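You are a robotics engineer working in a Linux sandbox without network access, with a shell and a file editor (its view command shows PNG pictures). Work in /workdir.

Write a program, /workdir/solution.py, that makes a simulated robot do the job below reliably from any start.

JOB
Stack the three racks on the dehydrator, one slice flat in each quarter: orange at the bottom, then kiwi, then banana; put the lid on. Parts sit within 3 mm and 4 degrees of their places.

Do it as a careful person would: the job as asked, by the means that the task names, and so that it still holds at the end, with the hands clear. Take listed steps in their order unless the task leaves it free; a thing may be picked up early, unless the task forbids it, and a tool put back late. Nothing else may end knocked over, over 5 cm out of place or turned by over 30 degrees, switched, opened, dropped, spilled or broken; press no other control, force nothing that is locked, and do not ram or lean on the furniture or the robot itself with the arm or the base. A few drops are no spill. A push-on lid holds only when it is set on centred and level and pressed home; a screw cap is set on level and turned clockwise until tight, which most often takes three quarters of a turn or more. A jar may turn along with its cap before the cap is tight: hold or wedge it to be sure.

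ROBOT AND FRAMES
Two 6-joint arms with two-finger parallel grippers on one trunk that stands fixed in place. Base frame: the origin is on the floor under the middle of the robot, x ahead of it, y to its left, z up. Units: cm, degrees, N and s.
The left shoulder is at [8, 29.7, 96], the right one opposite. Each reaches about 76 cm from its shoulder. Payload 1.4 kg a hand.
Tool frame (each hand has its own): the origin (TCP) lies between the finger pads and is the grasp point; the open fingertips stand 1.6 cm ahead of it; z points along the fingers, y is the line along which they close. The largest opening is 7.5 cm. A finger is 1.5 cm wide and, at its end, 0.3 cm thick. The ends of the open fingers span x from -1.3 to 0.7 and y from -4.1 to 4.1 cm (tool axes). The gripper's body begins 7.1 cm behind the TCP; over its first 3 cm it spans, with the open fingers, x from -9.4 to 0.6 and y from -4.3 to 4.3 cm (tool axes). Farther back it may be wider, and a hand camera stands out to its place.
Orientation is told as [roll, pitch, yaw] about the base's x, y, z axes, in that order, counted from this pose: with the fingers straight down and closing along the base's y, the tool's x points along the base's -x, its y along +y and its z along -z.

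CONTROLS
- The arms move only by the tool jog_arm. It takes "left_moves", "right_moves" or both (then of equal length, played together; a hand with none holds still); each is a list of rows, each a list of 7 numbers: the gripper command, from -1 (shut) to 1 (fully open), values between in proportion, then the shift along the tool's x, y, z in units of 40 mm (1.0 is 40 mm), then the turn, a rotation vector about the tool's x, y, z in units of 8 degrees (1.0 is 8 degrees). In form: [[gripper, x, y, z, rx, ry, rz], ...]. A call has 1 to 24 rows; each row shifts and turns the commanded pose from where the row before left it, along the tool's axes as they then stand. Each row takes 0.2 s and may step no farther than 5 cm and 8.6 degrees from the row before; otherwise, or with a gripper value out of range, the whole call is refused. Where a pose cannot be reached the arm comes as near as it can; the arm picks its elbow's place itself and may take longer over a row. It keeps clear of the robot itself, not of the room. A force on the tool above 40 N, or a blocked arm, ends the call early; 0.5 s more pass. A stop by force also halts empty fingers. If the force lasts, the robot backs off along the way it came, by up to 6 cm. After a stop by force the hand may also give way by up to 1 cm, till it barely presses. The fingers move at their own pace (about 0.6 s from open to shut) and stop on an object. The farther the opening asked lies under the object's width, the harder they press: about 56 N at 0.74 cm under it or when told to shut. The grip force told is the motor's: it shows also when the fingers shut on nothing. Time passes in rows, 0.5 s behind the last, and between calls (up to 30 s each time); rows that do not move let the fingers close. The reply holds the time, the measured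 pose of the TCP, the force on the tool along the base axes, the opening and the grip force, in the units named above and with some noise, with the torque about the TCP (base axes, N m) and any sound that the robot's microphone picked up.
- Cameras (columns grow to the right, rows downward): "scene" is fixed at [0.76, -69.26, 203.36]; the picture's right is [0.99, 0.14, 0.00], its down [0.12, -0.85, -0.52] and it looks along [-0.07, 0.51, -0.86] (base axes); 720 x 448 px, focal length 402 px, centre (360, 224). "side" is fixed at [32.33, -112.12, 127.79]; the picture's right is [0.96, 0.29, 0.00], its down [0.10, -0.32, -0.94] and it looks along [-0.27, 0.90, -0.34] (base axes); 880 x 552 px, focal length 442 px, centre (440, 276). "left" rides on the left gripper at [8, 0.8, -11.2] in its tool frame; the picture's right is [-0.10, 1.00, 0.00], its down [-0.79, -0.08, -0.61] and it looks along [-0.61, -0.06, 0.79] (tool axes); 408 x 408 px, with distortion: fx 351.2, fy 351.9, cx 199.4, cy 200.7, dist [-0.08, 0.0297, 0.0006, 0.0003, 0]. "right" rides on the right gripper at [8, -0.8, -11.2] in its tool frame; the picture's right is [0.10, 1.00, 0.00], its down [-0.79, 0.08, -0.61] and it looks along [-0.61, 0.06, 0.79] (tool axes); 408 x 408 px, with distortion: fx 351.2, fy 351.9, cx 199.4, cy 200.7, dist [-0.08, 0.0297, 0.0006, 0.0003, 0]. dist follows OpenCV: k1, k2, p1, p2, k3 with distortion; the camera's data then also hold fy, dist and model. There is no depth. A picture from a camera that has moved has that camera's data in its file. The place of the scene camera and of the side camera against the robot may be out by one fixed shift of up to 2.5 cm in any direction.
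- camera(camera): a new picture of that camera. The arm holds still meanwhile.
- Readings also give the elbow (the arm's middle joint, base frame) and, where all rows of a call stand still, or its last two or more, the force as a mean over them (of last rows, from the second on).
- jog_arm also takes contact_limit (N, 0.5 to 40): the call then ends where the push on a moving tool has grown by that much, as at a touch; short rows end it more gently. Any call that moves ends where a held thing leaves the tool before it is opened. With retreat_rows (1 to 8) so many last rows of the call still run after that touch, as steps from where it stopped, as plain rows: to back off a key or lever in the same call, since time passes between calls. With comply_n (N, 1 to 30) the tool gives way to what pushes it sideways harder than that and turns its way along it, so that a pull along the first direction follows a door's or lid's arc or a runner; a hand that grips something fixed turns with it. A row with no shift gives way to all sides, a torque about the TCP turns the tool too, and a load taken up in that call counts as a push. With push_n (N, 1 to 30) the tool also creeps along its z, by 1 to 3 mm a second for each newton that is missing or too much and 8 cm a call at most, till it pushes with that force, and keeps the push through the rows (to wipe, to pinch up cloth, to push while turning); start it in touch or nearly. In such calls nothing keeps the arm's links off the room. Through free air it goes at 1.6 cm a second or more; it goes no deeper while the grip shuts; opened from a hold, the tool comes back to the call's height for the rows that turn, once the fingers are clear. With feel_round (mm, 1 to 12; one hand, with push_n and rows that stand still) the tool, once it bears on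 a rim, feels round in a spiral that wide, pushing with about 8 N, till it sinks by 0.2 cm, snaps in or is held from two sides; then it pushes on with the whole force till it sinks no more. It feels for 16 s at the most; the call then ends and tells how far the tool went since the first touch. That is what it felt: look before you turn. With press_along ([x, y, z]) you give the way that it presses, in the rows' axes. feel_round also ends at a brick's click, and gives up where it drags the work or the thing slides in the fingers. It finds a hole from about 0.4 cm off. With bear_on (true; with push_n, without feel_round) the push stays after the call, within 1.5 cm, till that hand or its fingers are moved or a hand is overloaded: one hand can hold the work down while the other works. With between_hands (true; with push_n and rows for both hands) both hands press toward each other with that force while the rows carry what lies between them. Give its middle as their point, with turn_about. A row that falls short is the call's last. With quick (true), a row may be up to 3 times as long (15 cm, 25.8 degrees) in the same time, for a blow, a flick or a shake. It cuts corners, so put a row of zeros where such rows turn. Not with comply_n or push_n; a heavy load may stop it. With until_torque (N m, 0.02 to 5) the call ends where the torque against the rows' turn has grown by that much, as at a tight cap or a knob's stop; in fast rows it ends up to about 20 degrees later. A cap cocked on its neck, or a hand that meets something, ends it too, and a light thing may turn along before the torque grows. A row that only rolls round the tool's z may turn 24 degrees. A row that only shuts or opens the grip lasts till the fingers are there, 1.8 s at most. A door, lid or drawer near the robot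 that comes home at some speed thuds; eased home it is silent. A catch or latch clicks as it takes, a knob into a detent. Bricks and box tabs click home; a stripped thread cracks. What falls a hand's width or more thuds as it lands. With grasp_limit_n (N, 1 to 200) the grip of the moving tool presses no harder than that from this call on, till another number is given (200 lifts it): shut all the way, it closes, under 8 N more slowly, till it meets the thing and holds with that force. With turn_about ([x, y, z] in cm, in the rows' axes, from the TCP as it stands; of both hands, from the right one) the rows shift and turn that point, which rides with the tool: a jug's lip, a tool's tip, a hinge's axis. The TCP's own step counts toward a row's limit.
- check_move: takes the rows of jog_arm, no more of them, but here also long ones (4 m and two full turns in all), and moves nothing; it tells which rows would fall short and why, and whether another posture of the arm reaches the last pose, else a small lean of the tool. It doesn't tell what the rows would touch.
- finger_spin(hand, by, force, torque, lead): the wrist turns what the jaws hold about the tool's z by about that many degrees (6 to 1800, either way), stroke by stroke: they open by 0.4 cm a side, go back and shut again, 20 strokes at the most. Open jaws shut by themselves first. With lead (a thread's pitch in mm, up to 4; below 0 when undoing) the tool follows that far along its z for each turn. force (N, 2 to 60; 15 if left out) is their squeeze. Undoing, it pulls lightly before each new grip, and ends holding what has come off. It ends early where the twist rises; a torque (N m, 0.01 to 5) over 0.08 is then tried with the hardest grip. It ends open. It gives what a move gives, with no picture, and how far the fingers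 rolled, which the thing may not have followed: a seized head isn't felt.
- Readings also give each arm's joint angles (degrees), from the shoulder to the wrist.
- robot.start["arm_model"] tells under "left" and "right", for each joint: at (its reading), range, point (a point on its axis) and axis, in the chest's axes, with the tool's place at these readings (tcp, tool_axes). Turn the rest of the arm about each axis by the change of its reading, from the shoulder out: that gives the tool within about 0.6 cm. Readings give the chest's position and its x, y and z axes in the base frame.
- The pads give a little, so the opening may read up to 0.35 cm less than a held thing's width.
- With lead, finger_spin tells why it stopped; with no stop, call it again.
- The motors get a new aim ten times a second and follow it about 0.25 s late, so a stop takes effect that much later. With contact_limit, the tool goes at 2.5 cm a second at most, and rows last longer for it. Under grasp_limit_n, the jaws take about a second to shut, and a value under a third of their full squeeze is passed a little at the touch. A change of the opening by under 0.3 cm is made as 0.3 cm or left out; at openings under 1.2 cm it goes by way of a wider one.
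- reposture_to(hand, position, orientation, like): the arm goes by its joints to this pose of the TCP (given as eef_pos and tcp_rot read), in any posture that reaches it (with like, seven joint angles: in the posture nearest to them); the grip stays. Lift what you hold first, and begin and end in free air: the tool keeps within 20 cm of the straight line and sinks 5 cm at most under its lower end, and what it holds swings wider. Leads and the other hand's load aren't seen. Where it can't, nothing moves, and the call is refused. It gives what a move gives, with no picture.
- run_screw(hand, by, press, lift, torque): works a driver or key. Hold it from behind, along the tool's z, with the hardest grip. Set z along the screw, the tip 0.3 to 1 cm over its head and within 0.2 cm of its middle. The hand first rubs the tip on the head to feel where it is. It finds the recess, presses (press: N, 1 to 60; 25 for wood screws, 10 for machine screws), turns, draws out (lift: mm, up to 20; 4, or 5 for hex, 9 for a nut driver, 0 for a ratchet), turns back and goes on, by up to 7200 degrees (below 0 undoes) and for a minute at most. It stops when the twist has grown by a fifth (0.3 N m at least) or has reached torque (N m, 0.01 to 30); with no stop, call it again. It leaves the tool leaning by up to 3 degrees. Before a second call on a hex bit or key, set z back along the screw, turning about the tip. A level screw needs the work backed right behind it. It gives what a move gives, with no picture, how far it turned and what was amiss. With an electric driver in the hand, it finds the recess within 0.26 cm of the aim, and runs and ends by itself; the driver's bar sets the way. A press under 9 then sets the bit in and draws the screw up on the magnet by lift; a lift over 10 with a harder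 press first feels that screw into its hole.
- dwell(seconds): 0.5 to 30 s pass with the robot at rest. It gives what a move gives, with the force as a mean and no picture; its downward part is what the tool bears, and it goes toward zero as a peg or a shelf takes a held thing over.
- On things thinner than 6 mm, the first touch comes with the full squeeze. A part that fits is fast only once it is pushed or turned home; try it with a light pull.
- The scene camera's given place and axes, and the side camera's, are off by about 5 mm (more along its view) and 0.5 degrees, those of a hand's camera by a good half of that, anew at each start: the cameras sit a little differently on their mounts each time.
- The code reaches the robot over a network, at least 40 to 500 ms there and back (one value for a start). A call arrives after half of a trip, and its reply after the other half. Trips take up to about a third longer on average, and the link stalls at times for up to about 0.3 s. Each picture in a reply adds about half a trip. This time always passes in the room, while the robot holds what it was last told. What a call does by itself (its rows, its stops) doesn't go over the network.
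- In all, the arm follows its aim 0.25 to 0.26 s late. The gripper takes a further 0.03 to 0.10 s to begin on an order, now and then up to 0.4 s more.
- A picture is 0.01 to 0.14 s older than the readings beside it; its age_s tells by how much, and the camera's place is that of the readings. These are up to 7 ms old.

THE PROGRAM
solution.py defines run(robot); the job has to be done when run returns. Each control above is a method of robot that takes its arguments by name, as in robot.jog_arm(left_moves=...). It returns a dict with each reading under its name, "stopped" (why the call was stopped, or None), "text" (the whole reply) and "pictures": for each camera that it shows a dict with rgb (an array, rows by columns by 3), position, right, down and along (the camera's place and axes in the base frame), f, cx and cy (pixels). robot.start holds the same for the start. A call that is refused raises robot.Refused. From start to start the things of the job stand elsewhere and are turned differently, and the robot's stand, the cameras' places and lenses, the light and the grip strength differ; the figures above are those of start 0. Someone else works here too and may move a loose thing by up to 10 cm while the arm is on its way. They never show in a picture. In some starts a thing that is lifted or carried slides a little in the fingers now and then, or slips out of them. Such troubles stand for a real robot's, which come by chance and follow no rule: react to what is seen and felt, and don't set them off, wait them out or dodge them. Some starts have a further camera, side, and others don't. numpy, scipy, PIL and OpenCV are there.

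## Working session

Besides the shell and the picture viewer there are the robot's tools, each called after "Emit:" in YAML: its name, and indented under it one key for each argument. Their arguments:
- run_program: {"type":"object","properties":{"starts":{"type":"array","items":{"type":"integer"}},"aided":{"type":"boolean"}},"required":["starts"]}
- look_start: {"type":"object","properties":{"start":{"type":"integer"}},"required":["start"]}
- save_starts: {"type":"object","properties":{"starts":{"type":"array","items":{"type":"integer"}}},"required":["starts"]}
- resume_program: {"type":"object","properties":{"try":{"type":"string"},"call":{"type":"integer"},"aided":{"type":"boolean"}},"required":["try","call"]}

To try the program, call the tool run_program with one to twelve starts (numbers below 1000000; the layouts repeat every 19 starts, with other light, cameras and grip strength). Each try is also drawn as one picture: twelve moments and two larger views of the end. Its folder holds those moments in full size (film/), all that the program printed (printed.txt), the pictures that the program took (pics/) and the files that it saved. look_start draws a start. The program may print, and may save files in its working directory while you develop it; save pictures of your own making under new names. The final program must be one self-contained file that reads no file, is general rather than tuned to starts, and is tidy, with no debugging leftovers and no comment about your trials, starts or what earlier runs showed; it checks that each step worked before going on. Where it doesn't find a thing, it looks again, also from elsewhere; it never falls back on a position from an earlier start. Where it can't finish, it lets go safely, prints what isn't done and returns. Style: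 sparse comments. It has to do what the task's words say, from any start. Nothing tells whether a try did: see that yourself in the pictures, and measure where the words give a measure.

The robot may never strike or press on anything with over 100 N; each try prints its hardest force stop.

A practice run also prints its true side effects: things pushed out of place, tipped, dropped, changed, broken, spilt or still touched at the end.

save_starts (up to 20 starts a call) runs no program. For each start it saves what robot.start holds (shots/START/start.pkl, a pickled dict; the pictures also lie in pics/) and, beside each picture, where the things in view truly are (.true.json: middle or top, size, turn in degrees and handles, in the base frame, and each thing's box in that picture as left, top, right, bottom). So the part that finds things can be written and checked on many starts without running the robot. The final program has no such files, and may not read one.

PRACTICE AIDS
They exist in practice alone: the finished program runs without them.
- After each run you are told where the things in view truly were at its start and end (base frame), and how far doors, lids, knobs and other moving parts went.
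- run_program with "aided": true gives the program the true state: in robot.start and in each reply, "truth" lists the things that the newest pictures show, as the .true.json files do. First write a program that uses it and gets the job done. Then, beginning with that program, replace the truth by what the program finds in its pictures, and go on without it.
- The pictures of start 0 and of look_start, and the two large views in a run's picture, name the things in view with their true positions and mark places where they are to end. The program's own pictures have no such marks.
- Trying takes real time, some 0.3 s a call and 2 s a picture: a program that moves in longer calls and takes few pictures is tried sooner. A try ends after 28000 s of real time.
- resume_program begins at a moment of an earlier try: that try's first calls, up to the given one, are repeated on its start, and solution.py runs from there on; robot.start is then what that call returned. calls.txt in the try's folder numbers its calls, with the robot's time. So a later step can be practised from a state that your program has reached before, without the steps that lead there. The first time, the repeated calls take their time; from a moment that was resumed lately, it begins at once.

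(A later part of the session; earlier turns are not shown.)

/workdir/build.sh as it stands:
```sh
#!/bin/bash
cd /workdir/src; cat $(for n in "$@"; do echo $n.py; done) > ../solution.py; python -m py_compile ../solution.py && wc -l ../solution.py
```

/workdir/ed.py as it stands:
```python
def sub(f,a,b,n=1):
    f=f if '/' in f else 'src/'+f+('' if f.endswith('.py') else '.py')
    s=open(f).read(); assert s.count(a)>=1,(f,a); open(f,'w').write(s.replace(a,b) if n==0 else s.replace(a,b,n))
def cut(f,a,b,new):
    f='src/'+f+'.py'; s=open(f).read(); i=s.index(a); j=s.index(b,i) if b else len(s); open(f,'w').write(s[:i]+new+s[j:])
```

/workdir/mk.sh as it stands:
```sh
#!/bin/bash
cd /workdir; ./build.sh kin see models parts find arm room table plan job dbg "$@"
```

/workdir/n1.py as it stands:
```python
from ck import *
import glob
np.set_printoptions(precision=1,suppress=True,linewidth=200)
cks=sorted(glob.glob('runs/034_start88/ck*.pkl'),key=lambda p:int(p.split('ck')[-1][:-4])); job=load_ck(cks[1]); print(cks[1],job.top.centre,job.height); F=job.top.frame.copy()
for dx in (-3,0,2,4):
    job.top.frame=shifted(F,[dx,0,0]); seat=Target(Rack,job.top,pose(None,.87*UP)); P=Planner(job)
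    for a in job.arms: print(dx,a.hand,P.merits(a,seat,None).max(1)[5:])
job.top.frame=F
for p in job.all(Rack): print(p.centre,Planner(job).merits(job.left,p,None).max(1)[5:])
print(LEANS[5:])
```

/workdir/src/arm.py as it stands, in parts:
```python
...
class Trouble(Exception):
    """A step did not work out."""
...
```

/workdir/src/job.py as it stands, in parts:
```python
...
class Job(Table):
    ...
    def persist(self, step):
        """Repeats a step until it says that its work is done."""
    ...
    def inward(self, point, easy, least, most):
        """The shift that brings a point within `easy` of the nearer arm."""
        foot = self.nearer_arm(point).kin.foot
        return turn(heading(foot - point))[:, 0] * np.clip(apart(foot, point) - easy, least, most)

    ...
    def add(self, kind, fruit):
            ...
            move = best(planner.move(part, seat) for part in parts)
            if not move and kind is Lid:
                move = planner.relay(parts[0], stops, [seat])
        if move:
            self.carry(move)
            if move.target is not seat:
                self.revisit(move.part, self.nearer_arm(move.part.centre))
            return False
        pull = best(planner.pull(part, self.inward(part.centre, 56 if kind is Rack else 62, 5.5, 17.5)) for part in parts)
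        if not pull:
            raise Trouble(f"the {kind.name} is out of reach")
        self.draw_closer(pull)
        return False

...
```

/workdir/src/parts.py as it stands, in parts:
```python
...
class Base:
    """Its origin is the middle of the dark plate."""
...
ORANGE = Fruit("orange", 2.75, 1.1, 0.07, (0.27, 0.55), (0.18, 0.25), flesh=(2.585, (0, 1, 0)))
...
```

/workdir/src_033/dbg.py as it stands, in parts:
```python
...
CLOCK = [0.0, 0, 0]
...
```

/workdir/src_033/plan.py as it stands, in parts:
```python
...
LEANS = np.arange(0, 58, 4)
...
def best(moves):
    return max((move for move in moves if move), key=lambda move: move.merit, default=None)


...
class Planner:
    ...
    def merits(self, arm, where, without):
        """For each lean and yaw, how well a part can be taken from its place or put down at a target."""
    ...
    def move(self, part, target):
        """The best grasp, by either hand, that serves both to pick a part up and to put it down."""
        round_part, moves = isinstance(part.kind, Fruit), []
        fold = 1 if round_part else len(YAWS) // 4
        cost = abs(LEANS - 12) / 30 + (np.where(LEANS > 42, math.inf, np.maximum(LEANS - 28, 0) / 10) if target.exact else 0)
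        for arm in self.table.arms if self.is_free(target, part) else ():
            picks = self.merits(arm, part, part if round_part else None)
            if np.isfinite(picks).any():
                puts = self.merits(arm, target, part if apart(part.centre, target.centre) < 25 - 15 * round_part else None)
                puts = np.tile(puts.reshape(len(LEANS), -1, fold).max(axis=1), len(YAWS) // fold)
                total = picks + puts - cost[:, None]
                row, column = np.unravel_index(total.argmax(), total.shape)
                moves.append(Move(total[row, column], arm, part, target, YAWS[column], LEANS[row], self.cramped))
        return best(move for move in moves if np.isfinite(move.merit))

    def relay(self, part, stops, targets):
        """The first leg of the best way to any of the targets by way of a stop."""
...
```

```bash
cd /workdir && python3 n1.py; cat src/arm.py
```

```text
runs/034_start88/ck57.pkl [65.9  0.5 81.7] 74.37511716638535
-3 left [-inf -inf -inf -inf -inf  3.3  3.7  4.   4.   4. ]
-3 right [-inf -inf -inf -inf -inf  3.2  3.6  4.   4.   4. ]
0 left [-inf -inf -inf -inf -inf -inf -inf  3.5  3.9  4. ]
0 right [-inf -inf -inf -inf -inf -inf -inf  3.4  3.8  4. ]
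2 left [-inf -inf -inf -inf -inf -inf -inf -inf  3.4  3.8]
2 right [-inf -inf -inf -inf -inf -inf -inf -inf  3.3  3.7]
4 left [-inf -inf -inf -inf -inf -inf -inf -inf -inf  3.4]
4 right [-inf -inf -inf -inf -inf -inf -inf -inf -inf  3.2]
[56.  24.7 74.8] [ 3.7  3.7  3.7  3.8  3.8  3.8  3.7  3.7  3.7 -inf]
[56.7 48.9 74.8] [ 3.7  3.8  3.8  3.9  3.9  3.9  3.8  3.8  3.8 -inf]
[77.9 26.3 74.8] [-inf -inf -inf -inf -inf -inf -inf -inf -inf -inf]
[20 24 28 32 36 40 44 48 52 56]


# ---------------------------------------------------------------- the arms

class Trouble(Exception):
    """A step did not work out."""


def reading(reply, hand):
    spin = Rotation.from_euler("xyz", reply[f"{hand}_tcp_rot"], degrees=True).as_matrix()
    return pose(spin @ FINGERS_DOWN, reply[f"{hand}_eef_pos"])


def camera_frame(picture):
    axes = np.array([picture["right"], picture["down"], picture["along"]]).T
    return pose(Rotation.from_matrix(axes).as_matrix(), picture["position"])


class Arm:
    """Moves one hand in true poses; `errors` holds what its readings are out by (joints, foot, tool)."""

    OPEN, UNLIMITED, TOUCH, SLACK = 7.5, 200, 9, 0.09
    SPREAD = np.concatenate([np.radians([1.5, 1.5, 1.5, 3, 3, 3]), [0.7] * 3, np.radians([0.7] * 3),
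                             [0.4] * 3, np.radians([1.5] * 3)])

    def __init__(self, robot, hand):
        start = robot.start
        self.robot, self.hand = robot, hand
        self.kin = Kinematics(start["arm_model"][hand], pose(np.array(start["chest axes"]).T, start["chest position"]))
        self.errors = np.zeros(18)
        self.swivel = self.kin.inverse(reading(start, hand))[0][0]
        self.take_in(start)
        self.aim = self.read
        self.lag = np.zeros(6)
        self.opening = self.OPEN
        self.cast = np.ones(3, np.float32)
        self.held = None
        self.mount = inv(self.read) @ camera_frame(start["pictures"][hand])

    def take_in(self, reply):
        """Keeps the readings; the first joint trails its motor by its slack, whichever way that last turned."""
        read, foot = reading(reply, self.hand), pose(None, self.kin.foot)
        motor = self.kin.inverse(read)[0][0]
        self.swivel = np.clip(self.swivel, motor - self.SLACK, motor + self.SLACK)
        trail = pose(rot(self.kin.axes[0] * math.radians(self.swivel - motor)))
        self.reply, self.read = reply, foot @ trail @ inv(foot) @ read

    @property
    def gap(self):
        return self.reply[f"{self.hand}_finger_gap"]

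    @property
    def force(self):
        return np.linalg.norm(self.reply[f"{self.hand}_ft_force"])

    @property
    def tool(self):
        return self.locate(self.read)[0]

    @property
    def load(self):
        return apply(self.held[1], shell(self.held[0].kind)) if self.held else np.zeros((0, 3))

    def locate(self, read):
        """The true pose for a reading, and the frames of the links."""
        joints = self.kin.inverse(read)[0]
        foot = pose(None, self.kin.foot)
        root = nudge(foot, self.errors[6:12]) @ inv(foot)
        links = [root @ frame for frame in self.kin.frames(joints + np.degrees(self.errors[:6]))]
        tool = links[-1] @ inv(self.kin.frames(joints)[-1]) @ read
        return nudge(tool, self.errors[12:]), links

    def sway(self, read, frame):
        """The true pose for a reading, and how each error moves a frame that rides on the hand."""
        tool, links = self.locate(read)
        frame = tool @ frame

        def about(centre, axis):
            return [*np.cross(axis, frame[:3, 3] - centre), *axis]

        columns = [about(apply(link, point), link[:3, :3] @ axis)
                   for link, point, axis in zip(links, self.kin.points, self.kin.axes)]
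        for centre, axes in ((self.kin.foot, np.eye(3)), (tool[:3, 3], tool[:3, :3].T)):
            columns += [[*axis, 0, 0, 0] for axis in axes] + [about(centre, axis) for axis in axes]
        return frame, np.kron(np.eye(2), frame[:3, :3].T) @ np.array(columns).T

    def reading_for(self, tool, rounds=3):
        read = tool
        for _ in range(rounds):
            read = read @ inv(self.locate(read)[0]) @ tool
        return read

    def margin(self, tool):
        return self.kin.margin(self.reading_for(tool, 1))

    def send(self, aims, **options):
        """Commands a list of poses, one to a row. Gives the reason if the robot stopped early."""
        for first in range(0, len(aims), 24):
            path = [self.aim, *aims[first:first + 24]]
            steps = [twist_between(a, b) for a, b in zip(path, path[1:])]
            rows = [[2 * self.opening / self.OPEN - 1, *(step[:3] / 4).tolist(), *(np.degrees(step[3:]) / 8).tolist()]
                    for step in steps]
            try:
                self.take_in(self.robot.jog_arm(**{f"{self.hand}_moves": rows}, **options))
            except self.robot.Refused as refusal:
                raise Trouble(f"a move of the {self.hand} arm was refused") from refusal
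            self.aim = path[-1]
            if self.reply["stopped"]:
                passed = [between(a, b, share) for a, b in zip(path, path[1:]) for share in np.linspace(0, 1, 21)]
                self.aim = min(passed, key=lambda aim: np.dot(distance(aim, self.read), (1, 0.1)))
                return self.reply["stopped"]
        return None

    def move(self, *goals, step=3.0, rest=0, **options):
        """Goes along straight lines through true poses."""
        aims, last = [], self.aim
        for goal in goals:
            aim = nudge(self.reading_for(goal), self.lag)
            far, angle = distance(last, aim)
            count = max(1, math.ceil(far / step), math.ceil(angle / min(2.4 * step, 7)))
            aims += [between(last, aim, (k + 1) / count) for k in range(count)]
            last = aim
        return self.send(aims + [last] * rest, **options)

    def rise(self, by):
        """Goes up, and back along the fingers as far as the arm's reach calls for."""
        tools = [shifted(self.tool, by * UP - back * self.tool[:3, 2]) for back in np.linspace(0, by, 4)]
        self.move(next((tool for tool in tools if self.margin(tool) > 0), tools[-1]))

    def creep(self, goal, step=1.5):
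        """Goes to a pose next to things, and backs off if the hand comes to bear on one."""
        start = self.tool
        for limit in (8, 14, 22):
            stopped = self.move(goal, step=step, rest=1, contact_limit=limit)
            if self.force > self.TOUCH and (self.send([self.aim] * 3) or self.force > self.TOUCH):
                self.lag = np.zeros(6)
                self.move(start)
                raise Trouble(f"the {self.hand} hand met something")
            if not stopped:
                return
        raise Trouble(f"the {self.hand} arm was stopped")

    def reach(self, goal, within, step=1.5):
        """Goes to a pose and takes up what friction and sag leave between the command and the reading."""
        self.creep(goal, step)
        for attempt in range(5):
            miss = twist_between(self.tool, goal)
            if max(np.linalg.norm(miss[:3]), 10 * np.linalg.norm(miss[3:])) < within * (1 + attempt / 6):
                break
            self.lag = np.clip(self.lag + 0.7 * miss, -np.repeat([1.5, 0.06], 3), np.repeat([1.5, 0.06], 3))
            self.creep(goal)
        if distance(self.tool, goal)[0] > within + 0.6:
            raise Trouble(f"the {self.hand} hand fell short")

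    def haul(self, shift):
        """Moves the hand against a steady resistance, then takes the strain off."""
        start, easy, length = self.tool, self.lag, np.linalg.norm(shift)
        for _ in range(60):
            moved = (self.tool - start)[:3, 3]
            done = moved @ shift / length
            if done > length - 0.3 or self.force > 22 or moved[2] > 0.6:
                break
            # The soft arm rides up as it pulls, so it pulls on only while it is low.
            goal = shifted(start, shift * min(done + np.clip(0.6 - 2 * moved[2], 0, 0.6), length) / length)
            if self.send([nudge(self.aim, 0.8 * twist_between(self.tool, goal))] * 2):
                break
            note("haul", (self.tool - start)[:3, 3], twist_between(start, self.tool), self.reply[f"{self.hand}_ft_force"])
        self.lag = easy
        self.move(shifted(start, (self.tool - start)[:3, 3] * [1, 1, 0]), step=0.5, rest=1)

    def grip(self, opening, force=None):
        self.opening = min(opening, self.OPEN)
        self.send([self.aim] * (2 if force else 1), **({"grasp_limit_n": force} if force else {}))
        return self.gap

    def pinch(self, opening):
        """Closes to an opening and then by the least step that the jaws make, so that they never stall on soft food."""
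        before = self.grip(opening, self.UNLIMITED)
        for less in (0.21, 0.25):
            if self.grip(before - less) < before - 0.1:
                break
        note("pinch", before, self.gap, self.reply[f"{self.hand}_grasp_force"])

    def holds(self):
        """Whether the jaws bear on the part that was taken; a light grip needs several readings to tell."""
        if not self.held or self.gap > self.held[0].kind.width + 0.25:
            return False
        evidence = 0.0
        for _ in range(8):
            evidence += self.reply[f"{self.hand}_grasp_force"] - 0.22
            if abs(evidence) > 0.6:
                break
            self.send([self.aim])
        return evidence > 0

    def shoot(self):
        return self.robot.camera(camera=self.hand)["pictures"][self.hand], self.read, self.gap

    def view(self, picture, read, gap):
        view = View(picture, self.locate(read)[0] @ self.mount, self.cast)
        view.arm, view.read = self, read
        hide_hand(view, self.mount, gap)
        return view

    def look(self):
        return self.view(*self.shoot())


# ---------------------------------------------------------------- calibration from what the hands see

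class Place:
    """Where a part rests, level, until it is moved. `height` is that of its origin over the table."""

    def __init__(self, kind, frame, height=None):
        self.kind, self.height = kind, height or kind.origin
        self.sighting = self.in_rack = None
        self.fixes = 0
        self.put(frame)

    def put(self, frame):
        self.frame = levelled(frame)

    def fix(self, point):
        """Takes in a measurement of where it lies in its rack."""
        agrees = self.fixes and self.in_rack is not None and apart(point, self.in_rack) < 0.3
        self.in_rack, self.fixes = (point + self.in_rack) / 2 if agrees else point, self.fixes + 1

    @property
    def centre(self):
        return self.frame[:3, 3]

    @property
    def yaw(self):
        return heading(self.frame[:3, 0])

    @property
    def seen(self):
        """Its pose, tilt included, by the latest picture."""
        if self.sighting is None:
            return self.frame
        arm, read, local = self.sighting
        return arm.locate(read)[0] @ arm.mount @ local

    @property
    def likely(self):
        """Its pose by the latest picture, with the distance drawn toward that of its known height."""
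        seen = self.seen
        if self.sighting is None:
            return seen
        eye = (seen @ inv(self.sighting[2]))[:3, 3]
        return pose(self.frame[:3, :3], on_ray(eye, seen[:3, 3], (seen[2, 3] + self.centre[2]) / 2))


class Calibration:
    """Fits the errors of both arms, the table's height and the parts' places to all sightings."""

    PLAY = math.radians(0.09)

    def __init__(self, arms, table):
        self.arms, self.table = arms, table
        self.sightings, self.places, self.doubt = [], [], None

    def compare(self, place, arm, read, local, blur):
        """What a sighting misses its place by, how that depends on the unknowns, and its noise."""
        frame, sway = arm.sway(read, arm.mount @ local)
        own = 18 * len(self.arms)
        slope = np.zeros((6, own + 1 + 3 * len(self.places)))
        slope[:, 18 * self.arms.index(arm):][:, :18] = sway
        slope[2, own] = -1
        slope[[0, 1, 5], own + 1 + 3 * self.places.index(place) + np.arange(3)] = -1
        return twist_between(place.frame, frame), slope, blur + self.PLAY ** 2 * sway[:, :6] @ sway[:, :6].T

    def add(self, place, fit):
        sighting = (place, fit.view.arm, fit.view.read, fit.local, np.linalg.inv(fit.info + fit.prior))
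        if place in self.places:
            miss, slope, noise = self.compare(*sighting)
            level = np.ix_([0, 1, 5], [0, 1, 5])
            doubt = (slope @ self.doubt @ slope.T + noise)[level] + np.diag([0.05, 0.05, 0.003]) ** 2
            if miss[[0, 1, 5]] @ np.linalg.solve(doubt, miss[[0, 1, 5]]) > 25:
                note("moved", place.kind.name, miss)
                # What the other arm has seen of it since may belong to either place.
                ends = [k + 1 for k, earlier in enumerate(self.sightings) if earlier[:2] == sighting[:2]]
                self.release(place, max(ends, default=0))
                self.release(place)
        if place not in self.places:
            place.put(fit.frame)
            self.places.append(place)
        self.sightings.append(sighting)
        self.solve()

    def release(self, place, end=None):
        """Keeps the sightings of a part that leaves its place."""
        former = Place(place.kind, place.frame, place.height)
        self.sightings[:end] = [(former if seen is place else seen, *rest) for seen, *rest in self.sightings[:end]]
        self.places = list(dict.fromkeys(sighting[0] for sighting in self.sightings))

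    def ties_arms(self, place):
        """Whether one arm has seen a part in the same place before and after the other."""
        return len(list(itertools.groupby(arm for seen, arm, *_ in self.sightings if seen is place))) > 2

    def solve(self):
        own = 18 * len(self.arms)
        stiffness = np.concatenate([Arm.SPREAD] * len(self.arms) + [np.full(1 + 3 * len(self.places), 20.0)]) ** -2.0
        for leniency in (400, 25, 25):
            normal, pull = np.diag(stiffness), np.zeros(len(stiffness))
            pull[:own] = stiffness[:own] * np.concatenate([arm.errors for arm in self.arms])
            for place in self.places:
                place.frame[2, 3] = self.table + place.height
            for sighting in self.sightings:
                miss, slope, noise = self.compare(*sighting)
                weight = np.linalg.inv(noise)
                weight /= 1 + miss @ weight @ miss / leniency
                normal += slope.T @ weight @ slope
                pull += slope.T @ weight @ miss
            self.doubt = np.linalg.inv(normal)
            step = -self.doubt @ pull
            for arm, change in zip(self.arms, step[:own].reshape(-1, 18)):
                arm.errors = arm.errors + change
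            self.table += step[own]
            for place, (x, y, yaw) in zip(self.places, step[own + 1:].reshape(-1, 3)):
                place.frame = nudge(place.frame, np.array([x, y, step[own], 0, 0, yaw]))
```

```bash
cd /workdir && cat src/room.py; grep -n "faint" -B3 -A12 src/parts.py | head -80
```

```text
# ---------------------------------------------------------------- keeping clear of things

RUN_IN = 6.0
PAD = np.array([0.1, 0.0, 1.25])
FINGER_SECTIONS = np.array([[1.6, -0.42, 0.3], [-0.95, -2.2, 0.74], [-4.1, -4.8, 2.1], [-6.15, -9.4, 2.4]])
HAND = np.array([[8.7, 0, -12.1, 1.9], *[[x, 0, -12.1, 0.8] for x in (0, 1.5, 3, 4.5, 6)],
                 *[[x, y, -7.7, 1.6] for x in (-1, -4.4, -7.8) for y in np.linspace(-3.8, 3.8, 5)],
                 *[[-4.4, 0, z, 3.8] for z in (-11, -14)], [-4.4, 0, -16.6, 5.0]])


def fingers(gap):
    points = []
    for across, outer, count in ((0, 0, 5), (1, 0, 9), (0, 1, 5), (1 / 3, 1, 3), (2 / 3, 1, 4), (1, 1, 11)):
        depth, back, thick = np.linspace(FINGER_SECTIONS[:-1], FINGER_SECTIONS[1:], count).reshape(-1, 3).T
        points += [np.column_stack([0.65 + across * (back - 0.65), side * (gap / 2 + outer * thick), depth]) for side in (-1, 1)]
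    return np.unique(np.vstack(points), axis=0)


def grasp_pose(point, yaw, lean):
    """The pads round an upright line, with the lowest corner of the fingers level with a point on it."""
    tool = tool_pose((0, 0, 0), yaw, lean)
    lowest = apply(tool, FINGER_BACK[:2])[:, 2].min()
    return shifted(tool, point - np.array([*apply(tool, PAD)[:2], lowest]))


def backed(tool, by):
    return tool @ pose(None, [0, 0, -by])


def shell(kind):
    """Points on the underside of a part, in its own axes."""
    if isinstance(kind, Fruit):
        return circle(kind.radius, -kind.origin, 12)
    return square_grid(np.linspace(-1, 1, 9), -kind.origin) * [*(Tray.half if kind is Tray else (HALF, HALF)), 1]


class Room:
    """The table, all that stands on it and the plate that bears the arms, as upright solids."""

    STAND = [0, 0, 89, 1, 0, 16.5, 45, 0, False]

    def __init__(self, places, table):
        self.table = table
        rows = [[*apply(place.frame, [x, y, top]), *place.frame[:2, 0], half_x, half_y, radius, floor]
                for place in places for x, y, half_x, half_y, radius, top, floor in place.kind.solids]
        self.solids = np.array([[0, 0, table, 1, 0, 500, 500, 0, True], self.STAND, *rows], float)

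    def distances(self, points):
        x, y, top, cos, sin, half_x, half_y, radius, _ = self.solids.T
        dx, dy = points[:, :1] - x, points[:, 1:2] - y
        u, v = abs(dx * cos + dy * sin) - half_x, abs(dy * cos - dx * sin) - half_y
        aside = np.hypot(np.maximum(u, 0), np.maximum(v, 0)) + np.minimum(np.maximum(u, v), 0) - radius
        above = points[:, 2:] - top
        return np.hypot(np.maximum(aside, 0), np.maximum(above, 0)) + np.minimum(np.maximum(aside, above), 0)

    def elbow_room(self, points):
        """How far each point is from anything but the table."""
        return self.distances(points)[:, 1:].min(axis=1)

    def hides(self, eye, point, margin=0.3):
        """Whether something tall stands between a camera and a point."""
        distances = self.distances(np.linspace(point + 0.5 * UP, eye, 40))
        return bool((distances[:, self.solids[:, 2] > point[2] + 1.5] < margin).any())

    def clearance(self, arm, tool, gap=None):
        """The least distance from a hand, its forearm and its load to anything; with a gap, for the empty hand."""
        near = np.vstack([fingers(arm.opening), arm.load]) if gap is None else fingers(gap)
        links = arm.kin.frames(arm.kin.inverse(tool)[0])
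        forearm = np.linspace(apply(links[2], arm.kin.points[3]), apply(links[2], arm.kin.points[2]), 6)
        balls = np.vstack([apply(tool, HAND[:, :3]), forearm])
        radii = np.concatenate([HAND[:, 3], np.full(6, 5.0)])
        return min((self.distances(apply(tool, near)) + self.solids[:, -1]).min(),
                   (self.distances(balls).min(axis=1) - radii).min())

    def way_in(self, arm, grasp, gap):
        """The least clearance of an empty hand that runs in to a grasp along its fingers."""
        return min(self.clearance(arm, backed(grasp, by), gap) for by in np.linspace(0, RUN_IN, 4))

    def route(self, arm, goal):
        """Poses that lead up, round the shoulder and down to a goal, no higher than need be."""
        start, foot = arm.tool, arm.kin.foot * [1, 1, 0]
        ends = [self.clearance(arm, end) - 0.2 for end in (start, goal)]
        if ends[1] < -0.2:
            raise Trouble(f"there is no room for the {arm.hand} hand")
        reach = min(0.3, arm.margin(start) - 0.2, arm.margin(goal) - 0.2)

        def drawn_in(tool, veer=0):
            for _ in range(25):
                if arm.margin(tool) >= reach:
                    break
                tool = shifted(tool, turn(heading(tool[:3, 3] - foot) + veer) @ [-0.7, 0, 0])
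            return tool

        def climb(end, height):
            rise = max(height - end[2, 3], 0)
            straight = [shifted(end, UP * by) for by in np.linspace(0, rise, math.ceil(rise / 2) + 1)]
            if all(arm.margin(tool) >= reach for tool in straight):
                return straight
            return max(([drawn_in(tool, veer) for tool in straight] for veer in (0, 45, -45)),
                       key=lambda tools: round(min(2, *(self.clearance(arm, tool) for tool in tools)), 1))

        def arc(a, b):
            swivels = [heading(end[:3, 3] - foot) for end in (a, b)]
            a, b = (pose(turn(-swivel)) @ shifted(end, -foot) for end, swivel in zip((a, b), swivels))
            sweep = wrap(swivels[1] - swivels[0])
            far, angle = distance(a, b)
            count = math.ceil(max(math.hypot(far, math.radians(sweep) * max(a[0, 3], b[0, 3])) / 2.8, (angle + abs(sweep)) / 6.5, 1))
            return [drawn_in(pose(turn(swivels[0] + sweep * share), foot) @ between(a, b, share))
                    for share in np.arange(1, count + 1) / count]

        for wanted, height in itertools.product((2.0, 1.0, 0.4), self.table + np.arange(0, 40, 2.0)):
            if 0 < height - self.table and height <= min(start[2, 3], goal[2, 3]):
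                continue
            up, down = climb(start, height), climb(goal, height)[::-1]
            legs = up[1:], arc(up[-1], down[0]), down[1:]
            needs = np.minimum([ends[0], max(max(ends) + 1.5, 1), ends[1]], wanted) - np.array([0.3, 0, 0.3]) * (wanted < 1)
            if all(self.clearance(arm, tool) >= need and arm.margin(tool) >= reach - 0.3
                   for leg, need in zip(legs, needs) for tool in leg):
                return [tool for leg in legs for tool in leg]
        raise Trouble(f"the {arm.hand} arm has no free way")

    def viewpoints(self, arm, point, away, turned=0.0, slant=0.0):
        """Free poses from which the hand's camera has a point that far off, the steepest first."""
        ray = arm.mount[:3, :3] @ rot([math.radians(10), 0, 0]) @ UP
        radial, found = heading(point - arm.kin.foot), []
        for lean, yaw, roll in itertools.product(range(-15, 60, 5), (0, -15, 15, -30, 30), (0, -90, 90)):
            tool = tool_pose((0, 0, 0), radial + turned + yaw, lean) @ pose(turn(roll))
            flat = math.degrees(math.acos(-tool[2, :3] @ ray))
            cost = abs(flat - 28 - slant) + 3 * max(flat - 55, 0) + 0.4 * abs(yaw) + 0.3 * abs(roll)
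            found += [(cost + 60 * abs(stretch - 1), shifted(tool, point - apply(tool, arm.mount[:3, 3] + stretch * away * ray)))
                      for stretch in (1.0, 0.85, 1.2, 1.45)]
        for _, tool in sorted(found, key=lambda entry: entry[0]):
            if arm.margin(tool) > 1 and self.clearance(arm, tool) > 2.5:
                yield tool
195-    def measure(cls, view, guess):
196-        fit = Fit(view, inv(view.frame) @ guess, 1.5, 4)
197-        for reach in (14, 8, 5, 3, 2):
198:            fit.refine(cls.marks(fit.eye), reach, limit=0.9, faint=0.08)
199-        if fit.share < 0.7 or fit.count < 30:
200-            return None
201-
202-        def outline(degrees):
203-            bands = np.array([square_marks(half, 0, 1, span=8, count=33)[:, :3] for half in (8.5, 10.2)])
204-            spots = view.pixels(apply(fit.local @ pose(turn(degrees)), bands))
205-            inside, outside = tone(view.sample(view.rgb, spots) / 255)
206-            steps = (outside - inside)[view.sample(view.free, spots).all(axis=0)]
207-            return np.linalg.norm(steps.sum(axis=0)) / (len(steps) + 10)
208-
209-        fit.lead = [outline(d) for d in (0, 30, -30)]
210-        return fit.turned(max((0, 30, -30), key=lambda degrees: outline(degrees) * (1 if degrees else 1.5)))
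--
265-        else:
266-            view = view.tinted(100 + tone(smooth(view.rgb, 0.7) / 255 + 0.06) * np.float32([100, 100, 25]))
267-
268:        faint = 0.03 if gap or self.flesh else 0.015
269-
270-        def fitted(rise, sway):
271-            fit = Fit(view, inv(view.frame) @ guess, [1, 1, rise], [*sway, 0.5])
272-            for reach, limit in ((14, 0.7), (8, 0.4), (5, 0.25), (4, 0.2)):
273:                fit.refine(self.marks(fit.eye, gap or self.width), reach, limit=limit, faint=faint, uneven=0.03 * self.radius)
274-            return fit
275-
276-        fit = fitted(0.4, (0.5, 4 if gap else 0.5))
277-        if 0.3 < fit.share < 0.75 and np.linalg.norm(fit.eye) < 30:
278-            tipped = fitted(1.0, (15, 15))
279-            fit = tipped if tipped.share > max(fit.share + 0.15, 0.8) and tipped.count >= 30 else fit
280-        return fit if fit.share > 0.65 and fit.count >= 16 else None
281-
282-
283-ORANGE = Fruit("orange", 2.75, 1.1, 0.07, (0.27, 0.55), (0.18, 0.25), flesh=(2.585, (0, 1, 0)))
284-KIWI = Fruit("kiwi", 2.3, 1.1, -0.03, (-0.22, 0.85), (0.15, 0.42), flesh=(2.18, (-0.6, 1.6, -0.8)))
285-BANANA = Fruit("banana", 1.65, 1.3, 0.05, (0.03, 0.18), (0.12, 0.2))
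```

```bash
cd /workdir && cp -r src src_034b && python3 - <<'E'
from ed import *
sub('parts','''25]))

        faint =''','''25]))
        faint =''')
sub('plan','''        cost = abs(LEANS - 12) / 30 + (np.where(LEANS > 42, math.inf, np.maximum(LEANS - 28, 0) / 10) if target.exact else 0)
''','''        cost = abs(LEANS - 12) / 30 + np.maximum(LEANS - 28, 0) / 10 * target.exact
''')
sub('plan','''                total = picks + puts - cost[:, None]
''','''                total = picks + puts - cost[:, None]
                if target.exact:
                    # A flat grasp is unsteady, so it is kept for a dehydrator that cannot be reached otherwise.
                    needed = LEANS[np.isfinite(puts).any(axis=1).argmax()] * (target.support.kind is Base)
                    total[LEANS > max(needed, 42)] = -math.inf
''')
sub('job','''        pull = best(planner.pull(part, self.inward(''','''        if not any(np.isfinite(planner.merits(arm, seat, None)).any() for arm in self.arms):
            raise Trouble(f"the {Base.name} is out of reach")
        pull = best(planner.pull(part, self.inward(''')
E
cat > src/exp23.py <<'E'

RESUME='/workdir/runs/034_start88/ck57.pkl'
def EXP(job):
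    CLOCK[1]=57
    job.persist(functools.partial(job.add, Rack, None))
    job.persist(functools.partial(job.add, Rack, ORANGE))
E
./mk.sh exp23; sed -n 50,60p runs/034_start88/calls.txt | cut -c1-150
```

```text
2361 ../solution.py
50 101.4 s jog_arm
51 101.5 s camera
52 103.9 s jog_arm
53 104.0 s camera
54 106.0 s jog_arm
55 106.1 s camera
56 108.0 s jog_arm
57 108.2 s camera
58 141.9 s jog_arm
59 147.4 s jog_arm
60 150.0 s jog_arm
```

Emit:
resume_program:
  try: "034_start88"
  call: 57
  aided: true

```text
start 88: the program ran to its end; ended at 619 s after 293 calls; force stops 0; side effects: none; picture: runs/035_start88/film.png
truly, at the start (base frame, cm): dehydrator base middle [56.8, 2.7, 78.2], turned -93.0 degrees; drying rack middle [55.1, 24.4, 76.0], turned -89.0 degrees; orange slice middle [57.9, -15.3, 75.0], turned 89.0 degrees; orange slice middle [57.8, -22.7, 75.0], turned 139.0 degrees; orange slice middle [57.6, -30.1, 75.0], turned -171.0 degrees; orange slice middle [57.5, -37.5, 75.0], turned -121.0 degrees; drying rack middle [77.0, 26.1, 76.0], turned -97.0 degrees; kiwi slice middle [50.9, -15.1, 75.0], turned 89.0 degrees; kiwi slice middle [50.8, -22.5, 75.0], turned 139.0 degrees; kiwi slice middle [50.6, -29.9, 75.0], turned -171.0 degrees; kiwi slice middle [50.5, -37.3, 75.0], turned -121.0 degrees; drying rack middle [56.1, 48.6, 76.0], turned 91.0 degrees; banana slice middle [42.7, -17.5, 75.1], turned -107.0 degrees; banana slice middle [42.6, -23.7, 75.1], turned 151.0 degrees; banana slice middle [44.6, -29.8, 75.1], turned -171.0 degrees; banana slice middle [44.5, -37.2, 75.1], turned -121.0 degrees
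truly, at the end (base frame, cm): dehydrator base middle [55.5, 0.6, 78.2], turned -94.0 degrees; drying rack middle [54.9, 24.1, 76.0], turned -89.0 degrees; orange slice middle [59.2, -3.8, 82.7], turned 25.0 degrees; orange slice middle [51.5, 5.4, 82.7], turned 137.0 degrees; orange slice middle [50.9, -3.4, 82.7], turned 177.0 degrees; orange slice middle [57.5, -37.5, 75.0], turned -121.0 degrees; drying rack middle [77.0, 26.1, 76.0], turned -97.0 degrees; kiwi slice middle [50.9, -15.1, 75.0], turned 89.0 degrees; kiwi slice middle [50.8, -22.5, 75.0], turned 139.0 degrees; kiwi slice middle [50.6, -29.9, 75.0], turned -171.0 degrees; kiwi slice middle [50.5, -37.3, 75.0], turned -121.0 degrees; drying rack middle [55.4, 0.7, 83.8], turned -4.0 degrees; banana slice middle [42.7, -17.5, 75.1], turned -107.0 degrees; banana slice middle [42.6, -23.7, 75.1], turned 151.0 degrees; banana slice middle [44.6, -29.8, 75.1], turned -171.0 degrees; banana slice middle [44.5, -37.2, 75.1], turned -121.0 degrees
gave up no orange slice can be brought to its quarter
```

```bash
cd /workdir && grep -v "haul\|pinch\|ck$" runs/035_start88/notes.txt | cut -c1-190 | head -90
```

```text
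[61 120 p0] MOVE rack left 3.91 lean 48 [56.   24.72 74.94] to [65.86  0.56 82.74]  True
[63 126 p1] seen rack [ 0.4 -0.8  0.3 -0.  -0.1 -0.2] err[9. 2. 3.] t0
[66 132 p1] at grasp [ 0.1 -0.2 -0.2 -0.1  0.1 -0.1] lag [-0.3 -0.1  0.9 -0.1 -0.  -0.1] F [-0.8, 0.4, 0.1]
[71 140 p2] load 0.81 471 [-0.4  0.1 -0.6  0.1 -0.2 -0.3] err[14.  5.  4.] t1 26.20
[76 146 p2] lower [-4.2  0.1 -3.3  0.  -0.2 -0. ] 0.53 F [-0.4, -0.4, -0.6]
[77 148 p2] lower [-1.4  0.1 -1.5  0.  -0.2 -0. ] 0.20 F [-1.1, -0.2, -1.1]
[78 148 p3] load 0.81 475 [-0.1  0.   0.  -0.   0.  -0.1] err[12.  4.  4.] t0 25.80
[78 148 p3] sits [0.02 0.01 0.21] [0.24 0.18 0.18 0.23] T[64.6, 0.3, 83.9] 87 t0 T[64.5, 0.3, 78.2] 87 t0
[78 148 p3] PULL base [-9.5  -0.14  0.  ] [65.85  0.66 81.65] T[64.5, 0.3, 78.2] 87 t0
[119 191 p4] load 0.83 485 [ 2.2 -1.3  0.4 -0.3 -0.7 -1.1] err[11. -1.  5.] t1 26.10
[119 191 p4] drawn [56.51  0.56 81.65] T[55.7, 0.5, 78.2] 86 t0
[119 191 p4] PULL base [-1.    0.01  0.  ] [56.51  0.56 81.65] T[55.7, 0.5, 78.2] 86 t0
[135 208 p5] load 0.66 359 [-0.5 -0.   0.1  0.7  3.2  0.5] err[11. -0.  4.] t2 25.90
[135 208 p5] drawn [55.77  0.59 81.65] T[55.7, 0.5, 78.2] 86 t0
[141 214 p7] sits [0.03 0.02 0.38] [0.01 0.37 0.74 0.39] T[54.8, 0.5, 84.2] 86 t2 T[55.7, 0.5, 78.2] 86 t0
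[141 214 p7] MOVE rack left 5.70 lean 36 [56.34  0.48 82.49] to [56.01 24.7  74.72]  False
[143 218 p8] seen rack [-5.1  1.1  4.7 -0.2  2.1 -0.5] err[9. 1. 4.] t2
[146 223 p8] at grasp [-0.9 -0.4  0.4 -0.2 -0.1  0. ] lag [ 0.6 -2.4  0.5  0.3 -0.   0.1] F [-1.4, 1.9, -0.5]
[151 231 p9] load 1.00 545 [-6.2  3.4 -1.8  0.5  2.1 -0.5] err[4. 1. 3.] t3 30.40
[155 237 p9] lower [-3.7 -0.2 -5.2 -0.1 -0.2 -0.1] 0.64 F [0.7, -0.5, 0.3]
[156 238 p9] lower [ 0.8 -0.6 -0.4 -0.  -0.2 -0.1] -0.02 F [-0.3, 0.6, -0.6]
[157 238 p10] load 0.99 542 [ 0. -0. -0.  0. -0.  0.] err[5. 2. 3.] t0 30.80
[163 247 p12] MOVE rack left 6.44 lean 28 [55.88 24.68 74.71] to [56.64  0.85 82.51]  True
[165 252 p13] seen rack [ 0.5 -0.8  0.4 -0.1 -0.1 -0.1] err[5. 1. 4.] t0
[168 257 p13] at grasp [-0.2  1.1  0.3 -0.2 -0.1 -0.2] lag [ 1.6 -1.7  1.3  0.2  0.2  0.1] F [-1.3, -0.5, 0.2]
[172 263 p13] STOP stopped in row 6 (left hand): the held thing left the tool; the commanded pose is now the measured one
[172 263 p13] TROUBLE the left arm was stopped on its way
[176 266 p13] lost rack [55.45 24.58 87.26]
[181 272 p15] MOVE rack left 6.26 lean 28 [56.26 49.   74.73] to [56.62  0.86 82.53]  True
[183 279 p16] seen rack [ 0.8 -0.1  1.   0.3 -0.  -0. ] err[4. 3. 4.] t0
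[186 284 p16] at grasp [-0.7 -0.5  0.5  0.3  0.   0.2] lag [-0.9  2.3  1.1  0.  -0.1  0.1] F [-2.0, -0.4, 0.7]
[192 295 p17] load 0.99 571 [-0.8 -1.1 -5.3  0.4 -0.   0.6] err[10.  3.  4.] t1 30.20
[199 303 p17] lower [-0.8 -0.3 -0.9  0.1 -0.2  0.3] 0.12 F [2.1, -1.3, -0.9]
[200 304 p17] lower [-0.3 -0.3 -0.4  0.1 -0.3  0.3] 0.05 F [1.1, -0.9, 0.6]
[201 304 p18] load 1.00 571 [ 0.   0.   0.   0.1 -0.   0. ] err[9. 2. 4.] t0 30.50
[201 304 p18] sits [-0.04 -0.01  0.05] [0.07 0.1  0.03 0.  ] T[55.8, 0.6, 83.8] 86 t0 T[55.7, 0.5, 78.2] 86 t0
[201 304 p18] PULL base [-1.   -0.03  0.  ] [56.64  0.84 81.67] T[55.7, 0.5, 78.2] 86 t0
[216 321 p19] load 1.00 571 [ 0.1  0.1  0.   0.  -0.  -0.3] err[9. 1. 4.] t1 30.80
[216 321 p19] drawn [56.15  0.81 81.67] T[55.5, 0.6, 78.2] 86 t0
[222 326 p21] sits [-0.03 -0.15  0.09] [0.1  0.13 0.08 0.05] T[55.4, 0.7, 83.8] 86 t0 T[55.5, 0.6, 78.2] 86 t0
[222 326 p21] MOVE orange right 4.94 lean 28 [ 58.56 -29.43  75.93] to [51.64 -3.3  83.63]  True
[226 342 p22] seen orange [ 0.  0. -3. -0. -0.  0.] err[16.  2.  0.] t0
[231 350 p22] at grasp [ 0.9  0.8 -0.  -0.1  0.1 -0. ] lag [-0.1  2.4  1.9 -0.3  0.  -0.2] F [-1.4, -0.1, -0.1]
[238 360 p23] load 1.00 38 [ 1.1 -0.1  1.4 -0.1  0.7 -0. ] err[13.  3.  3.] t0 1.70
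[238 360 p23] rack [ 0.5  0.2 -1.7  0.   0.  -0. ]
[246 370 p24] load 1.00 37 [-0.3 -0.1  0.3 -0.1  0.7 -0. ] err[11.  3. -2.] t0 1.10
[246 370 p24] low 391 [-0.09  1.06  2.24]
[253 377 p25] load 1.00 37 [-0.4 -0.   1.3 -0.1  1.  -0. ] err[11.  2. -1.] t0 1.40
[253 377 p25] low 380 [ 0.12 -0.46  2.95]
[253 377 p25] at put [ 1.6  0.6  2.  -0.   0.1  0.2] F [2.1, 1.9, 0.2] T[50.9, -3.4, 82.9] 87 t0
[256 380 p26] laid [ 1.69 -0.39  0.25] true (array([-4.2, -4.4]), 0, 0.4) 1
[256 380 p26] MOVE orange right 4.31 lean 32 [ 59.22 -22.27  75.47] to [52.37  5.67 83.17]  True
[258 387 p27] seen orange [ 0.   0.  -2.4  0.  -0.   0. ] err[12.  5. -4.] t0
[263 395 p27] at grasp [-1.1  0.6 -0.8  0.1 -0.1 -0. ] lag [ 1.1  2.7  0.6 -0.2 -0.2 -0.4] F [0.2, 0.4, -0.2]
[269 404 p28] load 1.00 37 [1.  0.  0.5 0.  0.3 0. ] err[10.  4. -1.] t0 1.60
[269 404 p28] rack [-0.6 -0.4  0.5  0.   0.   0.2]
[279 416 p29] load 1.00 37 [-0.9 -0.1  1.3  0.1  0.2  0. ] err[10.  3. -0.] t0 1.60
[279 416 p29] low 178 [-2.69 -0.19  0.81]
[286 423 p30] load 0.86 32 [-0.3  0.   0.2  0.1  0.   0. ] err[11.  3.  0.] t0 1.50
[286 423 p30] low 174 [0.03 0.04 1.28]
[286 423 p30] at put [ 0.   0.7 -0.  -0.1 -0.2  0.1] F [0.4, 0.2, 0.2] T[51.5, 5.4, 82.8] 47 t0
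[289 426 p31] laid [1.2  0.64 0.25] true (array([-4.22,  4.42]), 0, 0.4) 1
[289 426 p31] MOVE orange right 1.54 lean 36 [ 58.67 -14.95  75.37] to [ 58.12 -21.43  75.47]  False
[291 442 p32] seen orange [ 0.   0.  -1.   0.3 -0.1 -0. ] err[11.  7. -3.] t0
[294 448 p32] at grasp [-0.9  0.3  0.2  0.3  0.  -0.1] lag [-1.9  0.8  1.2  0.2  0.  -0.1] F [-1.6, -0.4, -0.1]
[296 450 p32] STOP stopped in row 1 (right hand): the held thing left the tool; the commanded pose is now the measured one
[300 455 p33] load 0.97 38 [-1.6 -0.  -1.   0.2  0.2  0. ] err[11.  1. -3.] t1 2.80
[300 455 p33] rack [ 4.2  1.2  0.   0.   0.  -0. ]
[304 461 p33] at put [ 0.9  0.8  1.3 -0.2 -0.1  0.1] F [-0.3, 0.5, 1.2] T[57.2, -21.6, 75.3] 48 t0
[307 464 p34] laid [ 0.41  2.3  -0.  ] true (array([  3.25, -22.13]), 0, -7.3) 0
[307 464 p34] MOVE orange right 2.53 lean 40 [ 58.36 -21.36  75.37] to [60.73 -3.59 83.07]  True
[309 470 p35] seen orange [ 0.   0.  -1.4 -0.1 -0.2 -0. ] err[11.  3. -4.] t0
[314 478 p35] at grasp [ 0.9  0.8 -0.7 -0.1  0.1 -0. ] lag [ 0.   3.4  1.1 -0.2 -0.1 -0.4] F [-1.2, 0.0, 0.8]
[320 487 p36] load 0.95 36 [ 1.3 -0.1 -0.3 -0.1 -0.4 -0. ] err[8. 4. 1.] t0 1.80
[320 487 p36] rack [-1.3 -3.   3.5  0.   0.   0.2]
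[328 497 p37] load 0.83 30 [-2.8 -0.3  0.8 -0.1  0.5 -0. ] err[5. 1. 2.] t1 2.30
[328 497 p37] low None None
[328 497 p37] at put [ 0.4  0.3  1.6 -0.1  0.   0. ] F [2.3, 0.6, 0.3] T[59.2, -3.8, 82.9] 25 t1
[331 500 p38] laid [-3.4   1.1   0.25] true (array([ 4.1 , -4.22]), 0, 0.4) 1
[333 516 p39] TROUBLE no orange slice can be brought to its quarter
[335 528 p40] TROUBLE no orange slice can be brought to its quarter
[337 540 p41] TROUBLE no orange slice can be brought to its quarter
[339 553 p42] TROUBLE no orange slice can be brought to its quarter
[341 565 p43] TROUBLE no orange slice can be brought to its quarter
[343 577 p44] TROUBLE no orange slice can be brought to its quarter
[345 589 p45] TROUBLE no orange slice can be brought to its quarter
[347 601 p46] TROUBLE no orange slice can be brought to its quarter
[349 614 p47] TROUBLE no orange slice can be brought to its quarter
[349 614 p47] GAVE UP no orange slice can be brought to its quarter
```

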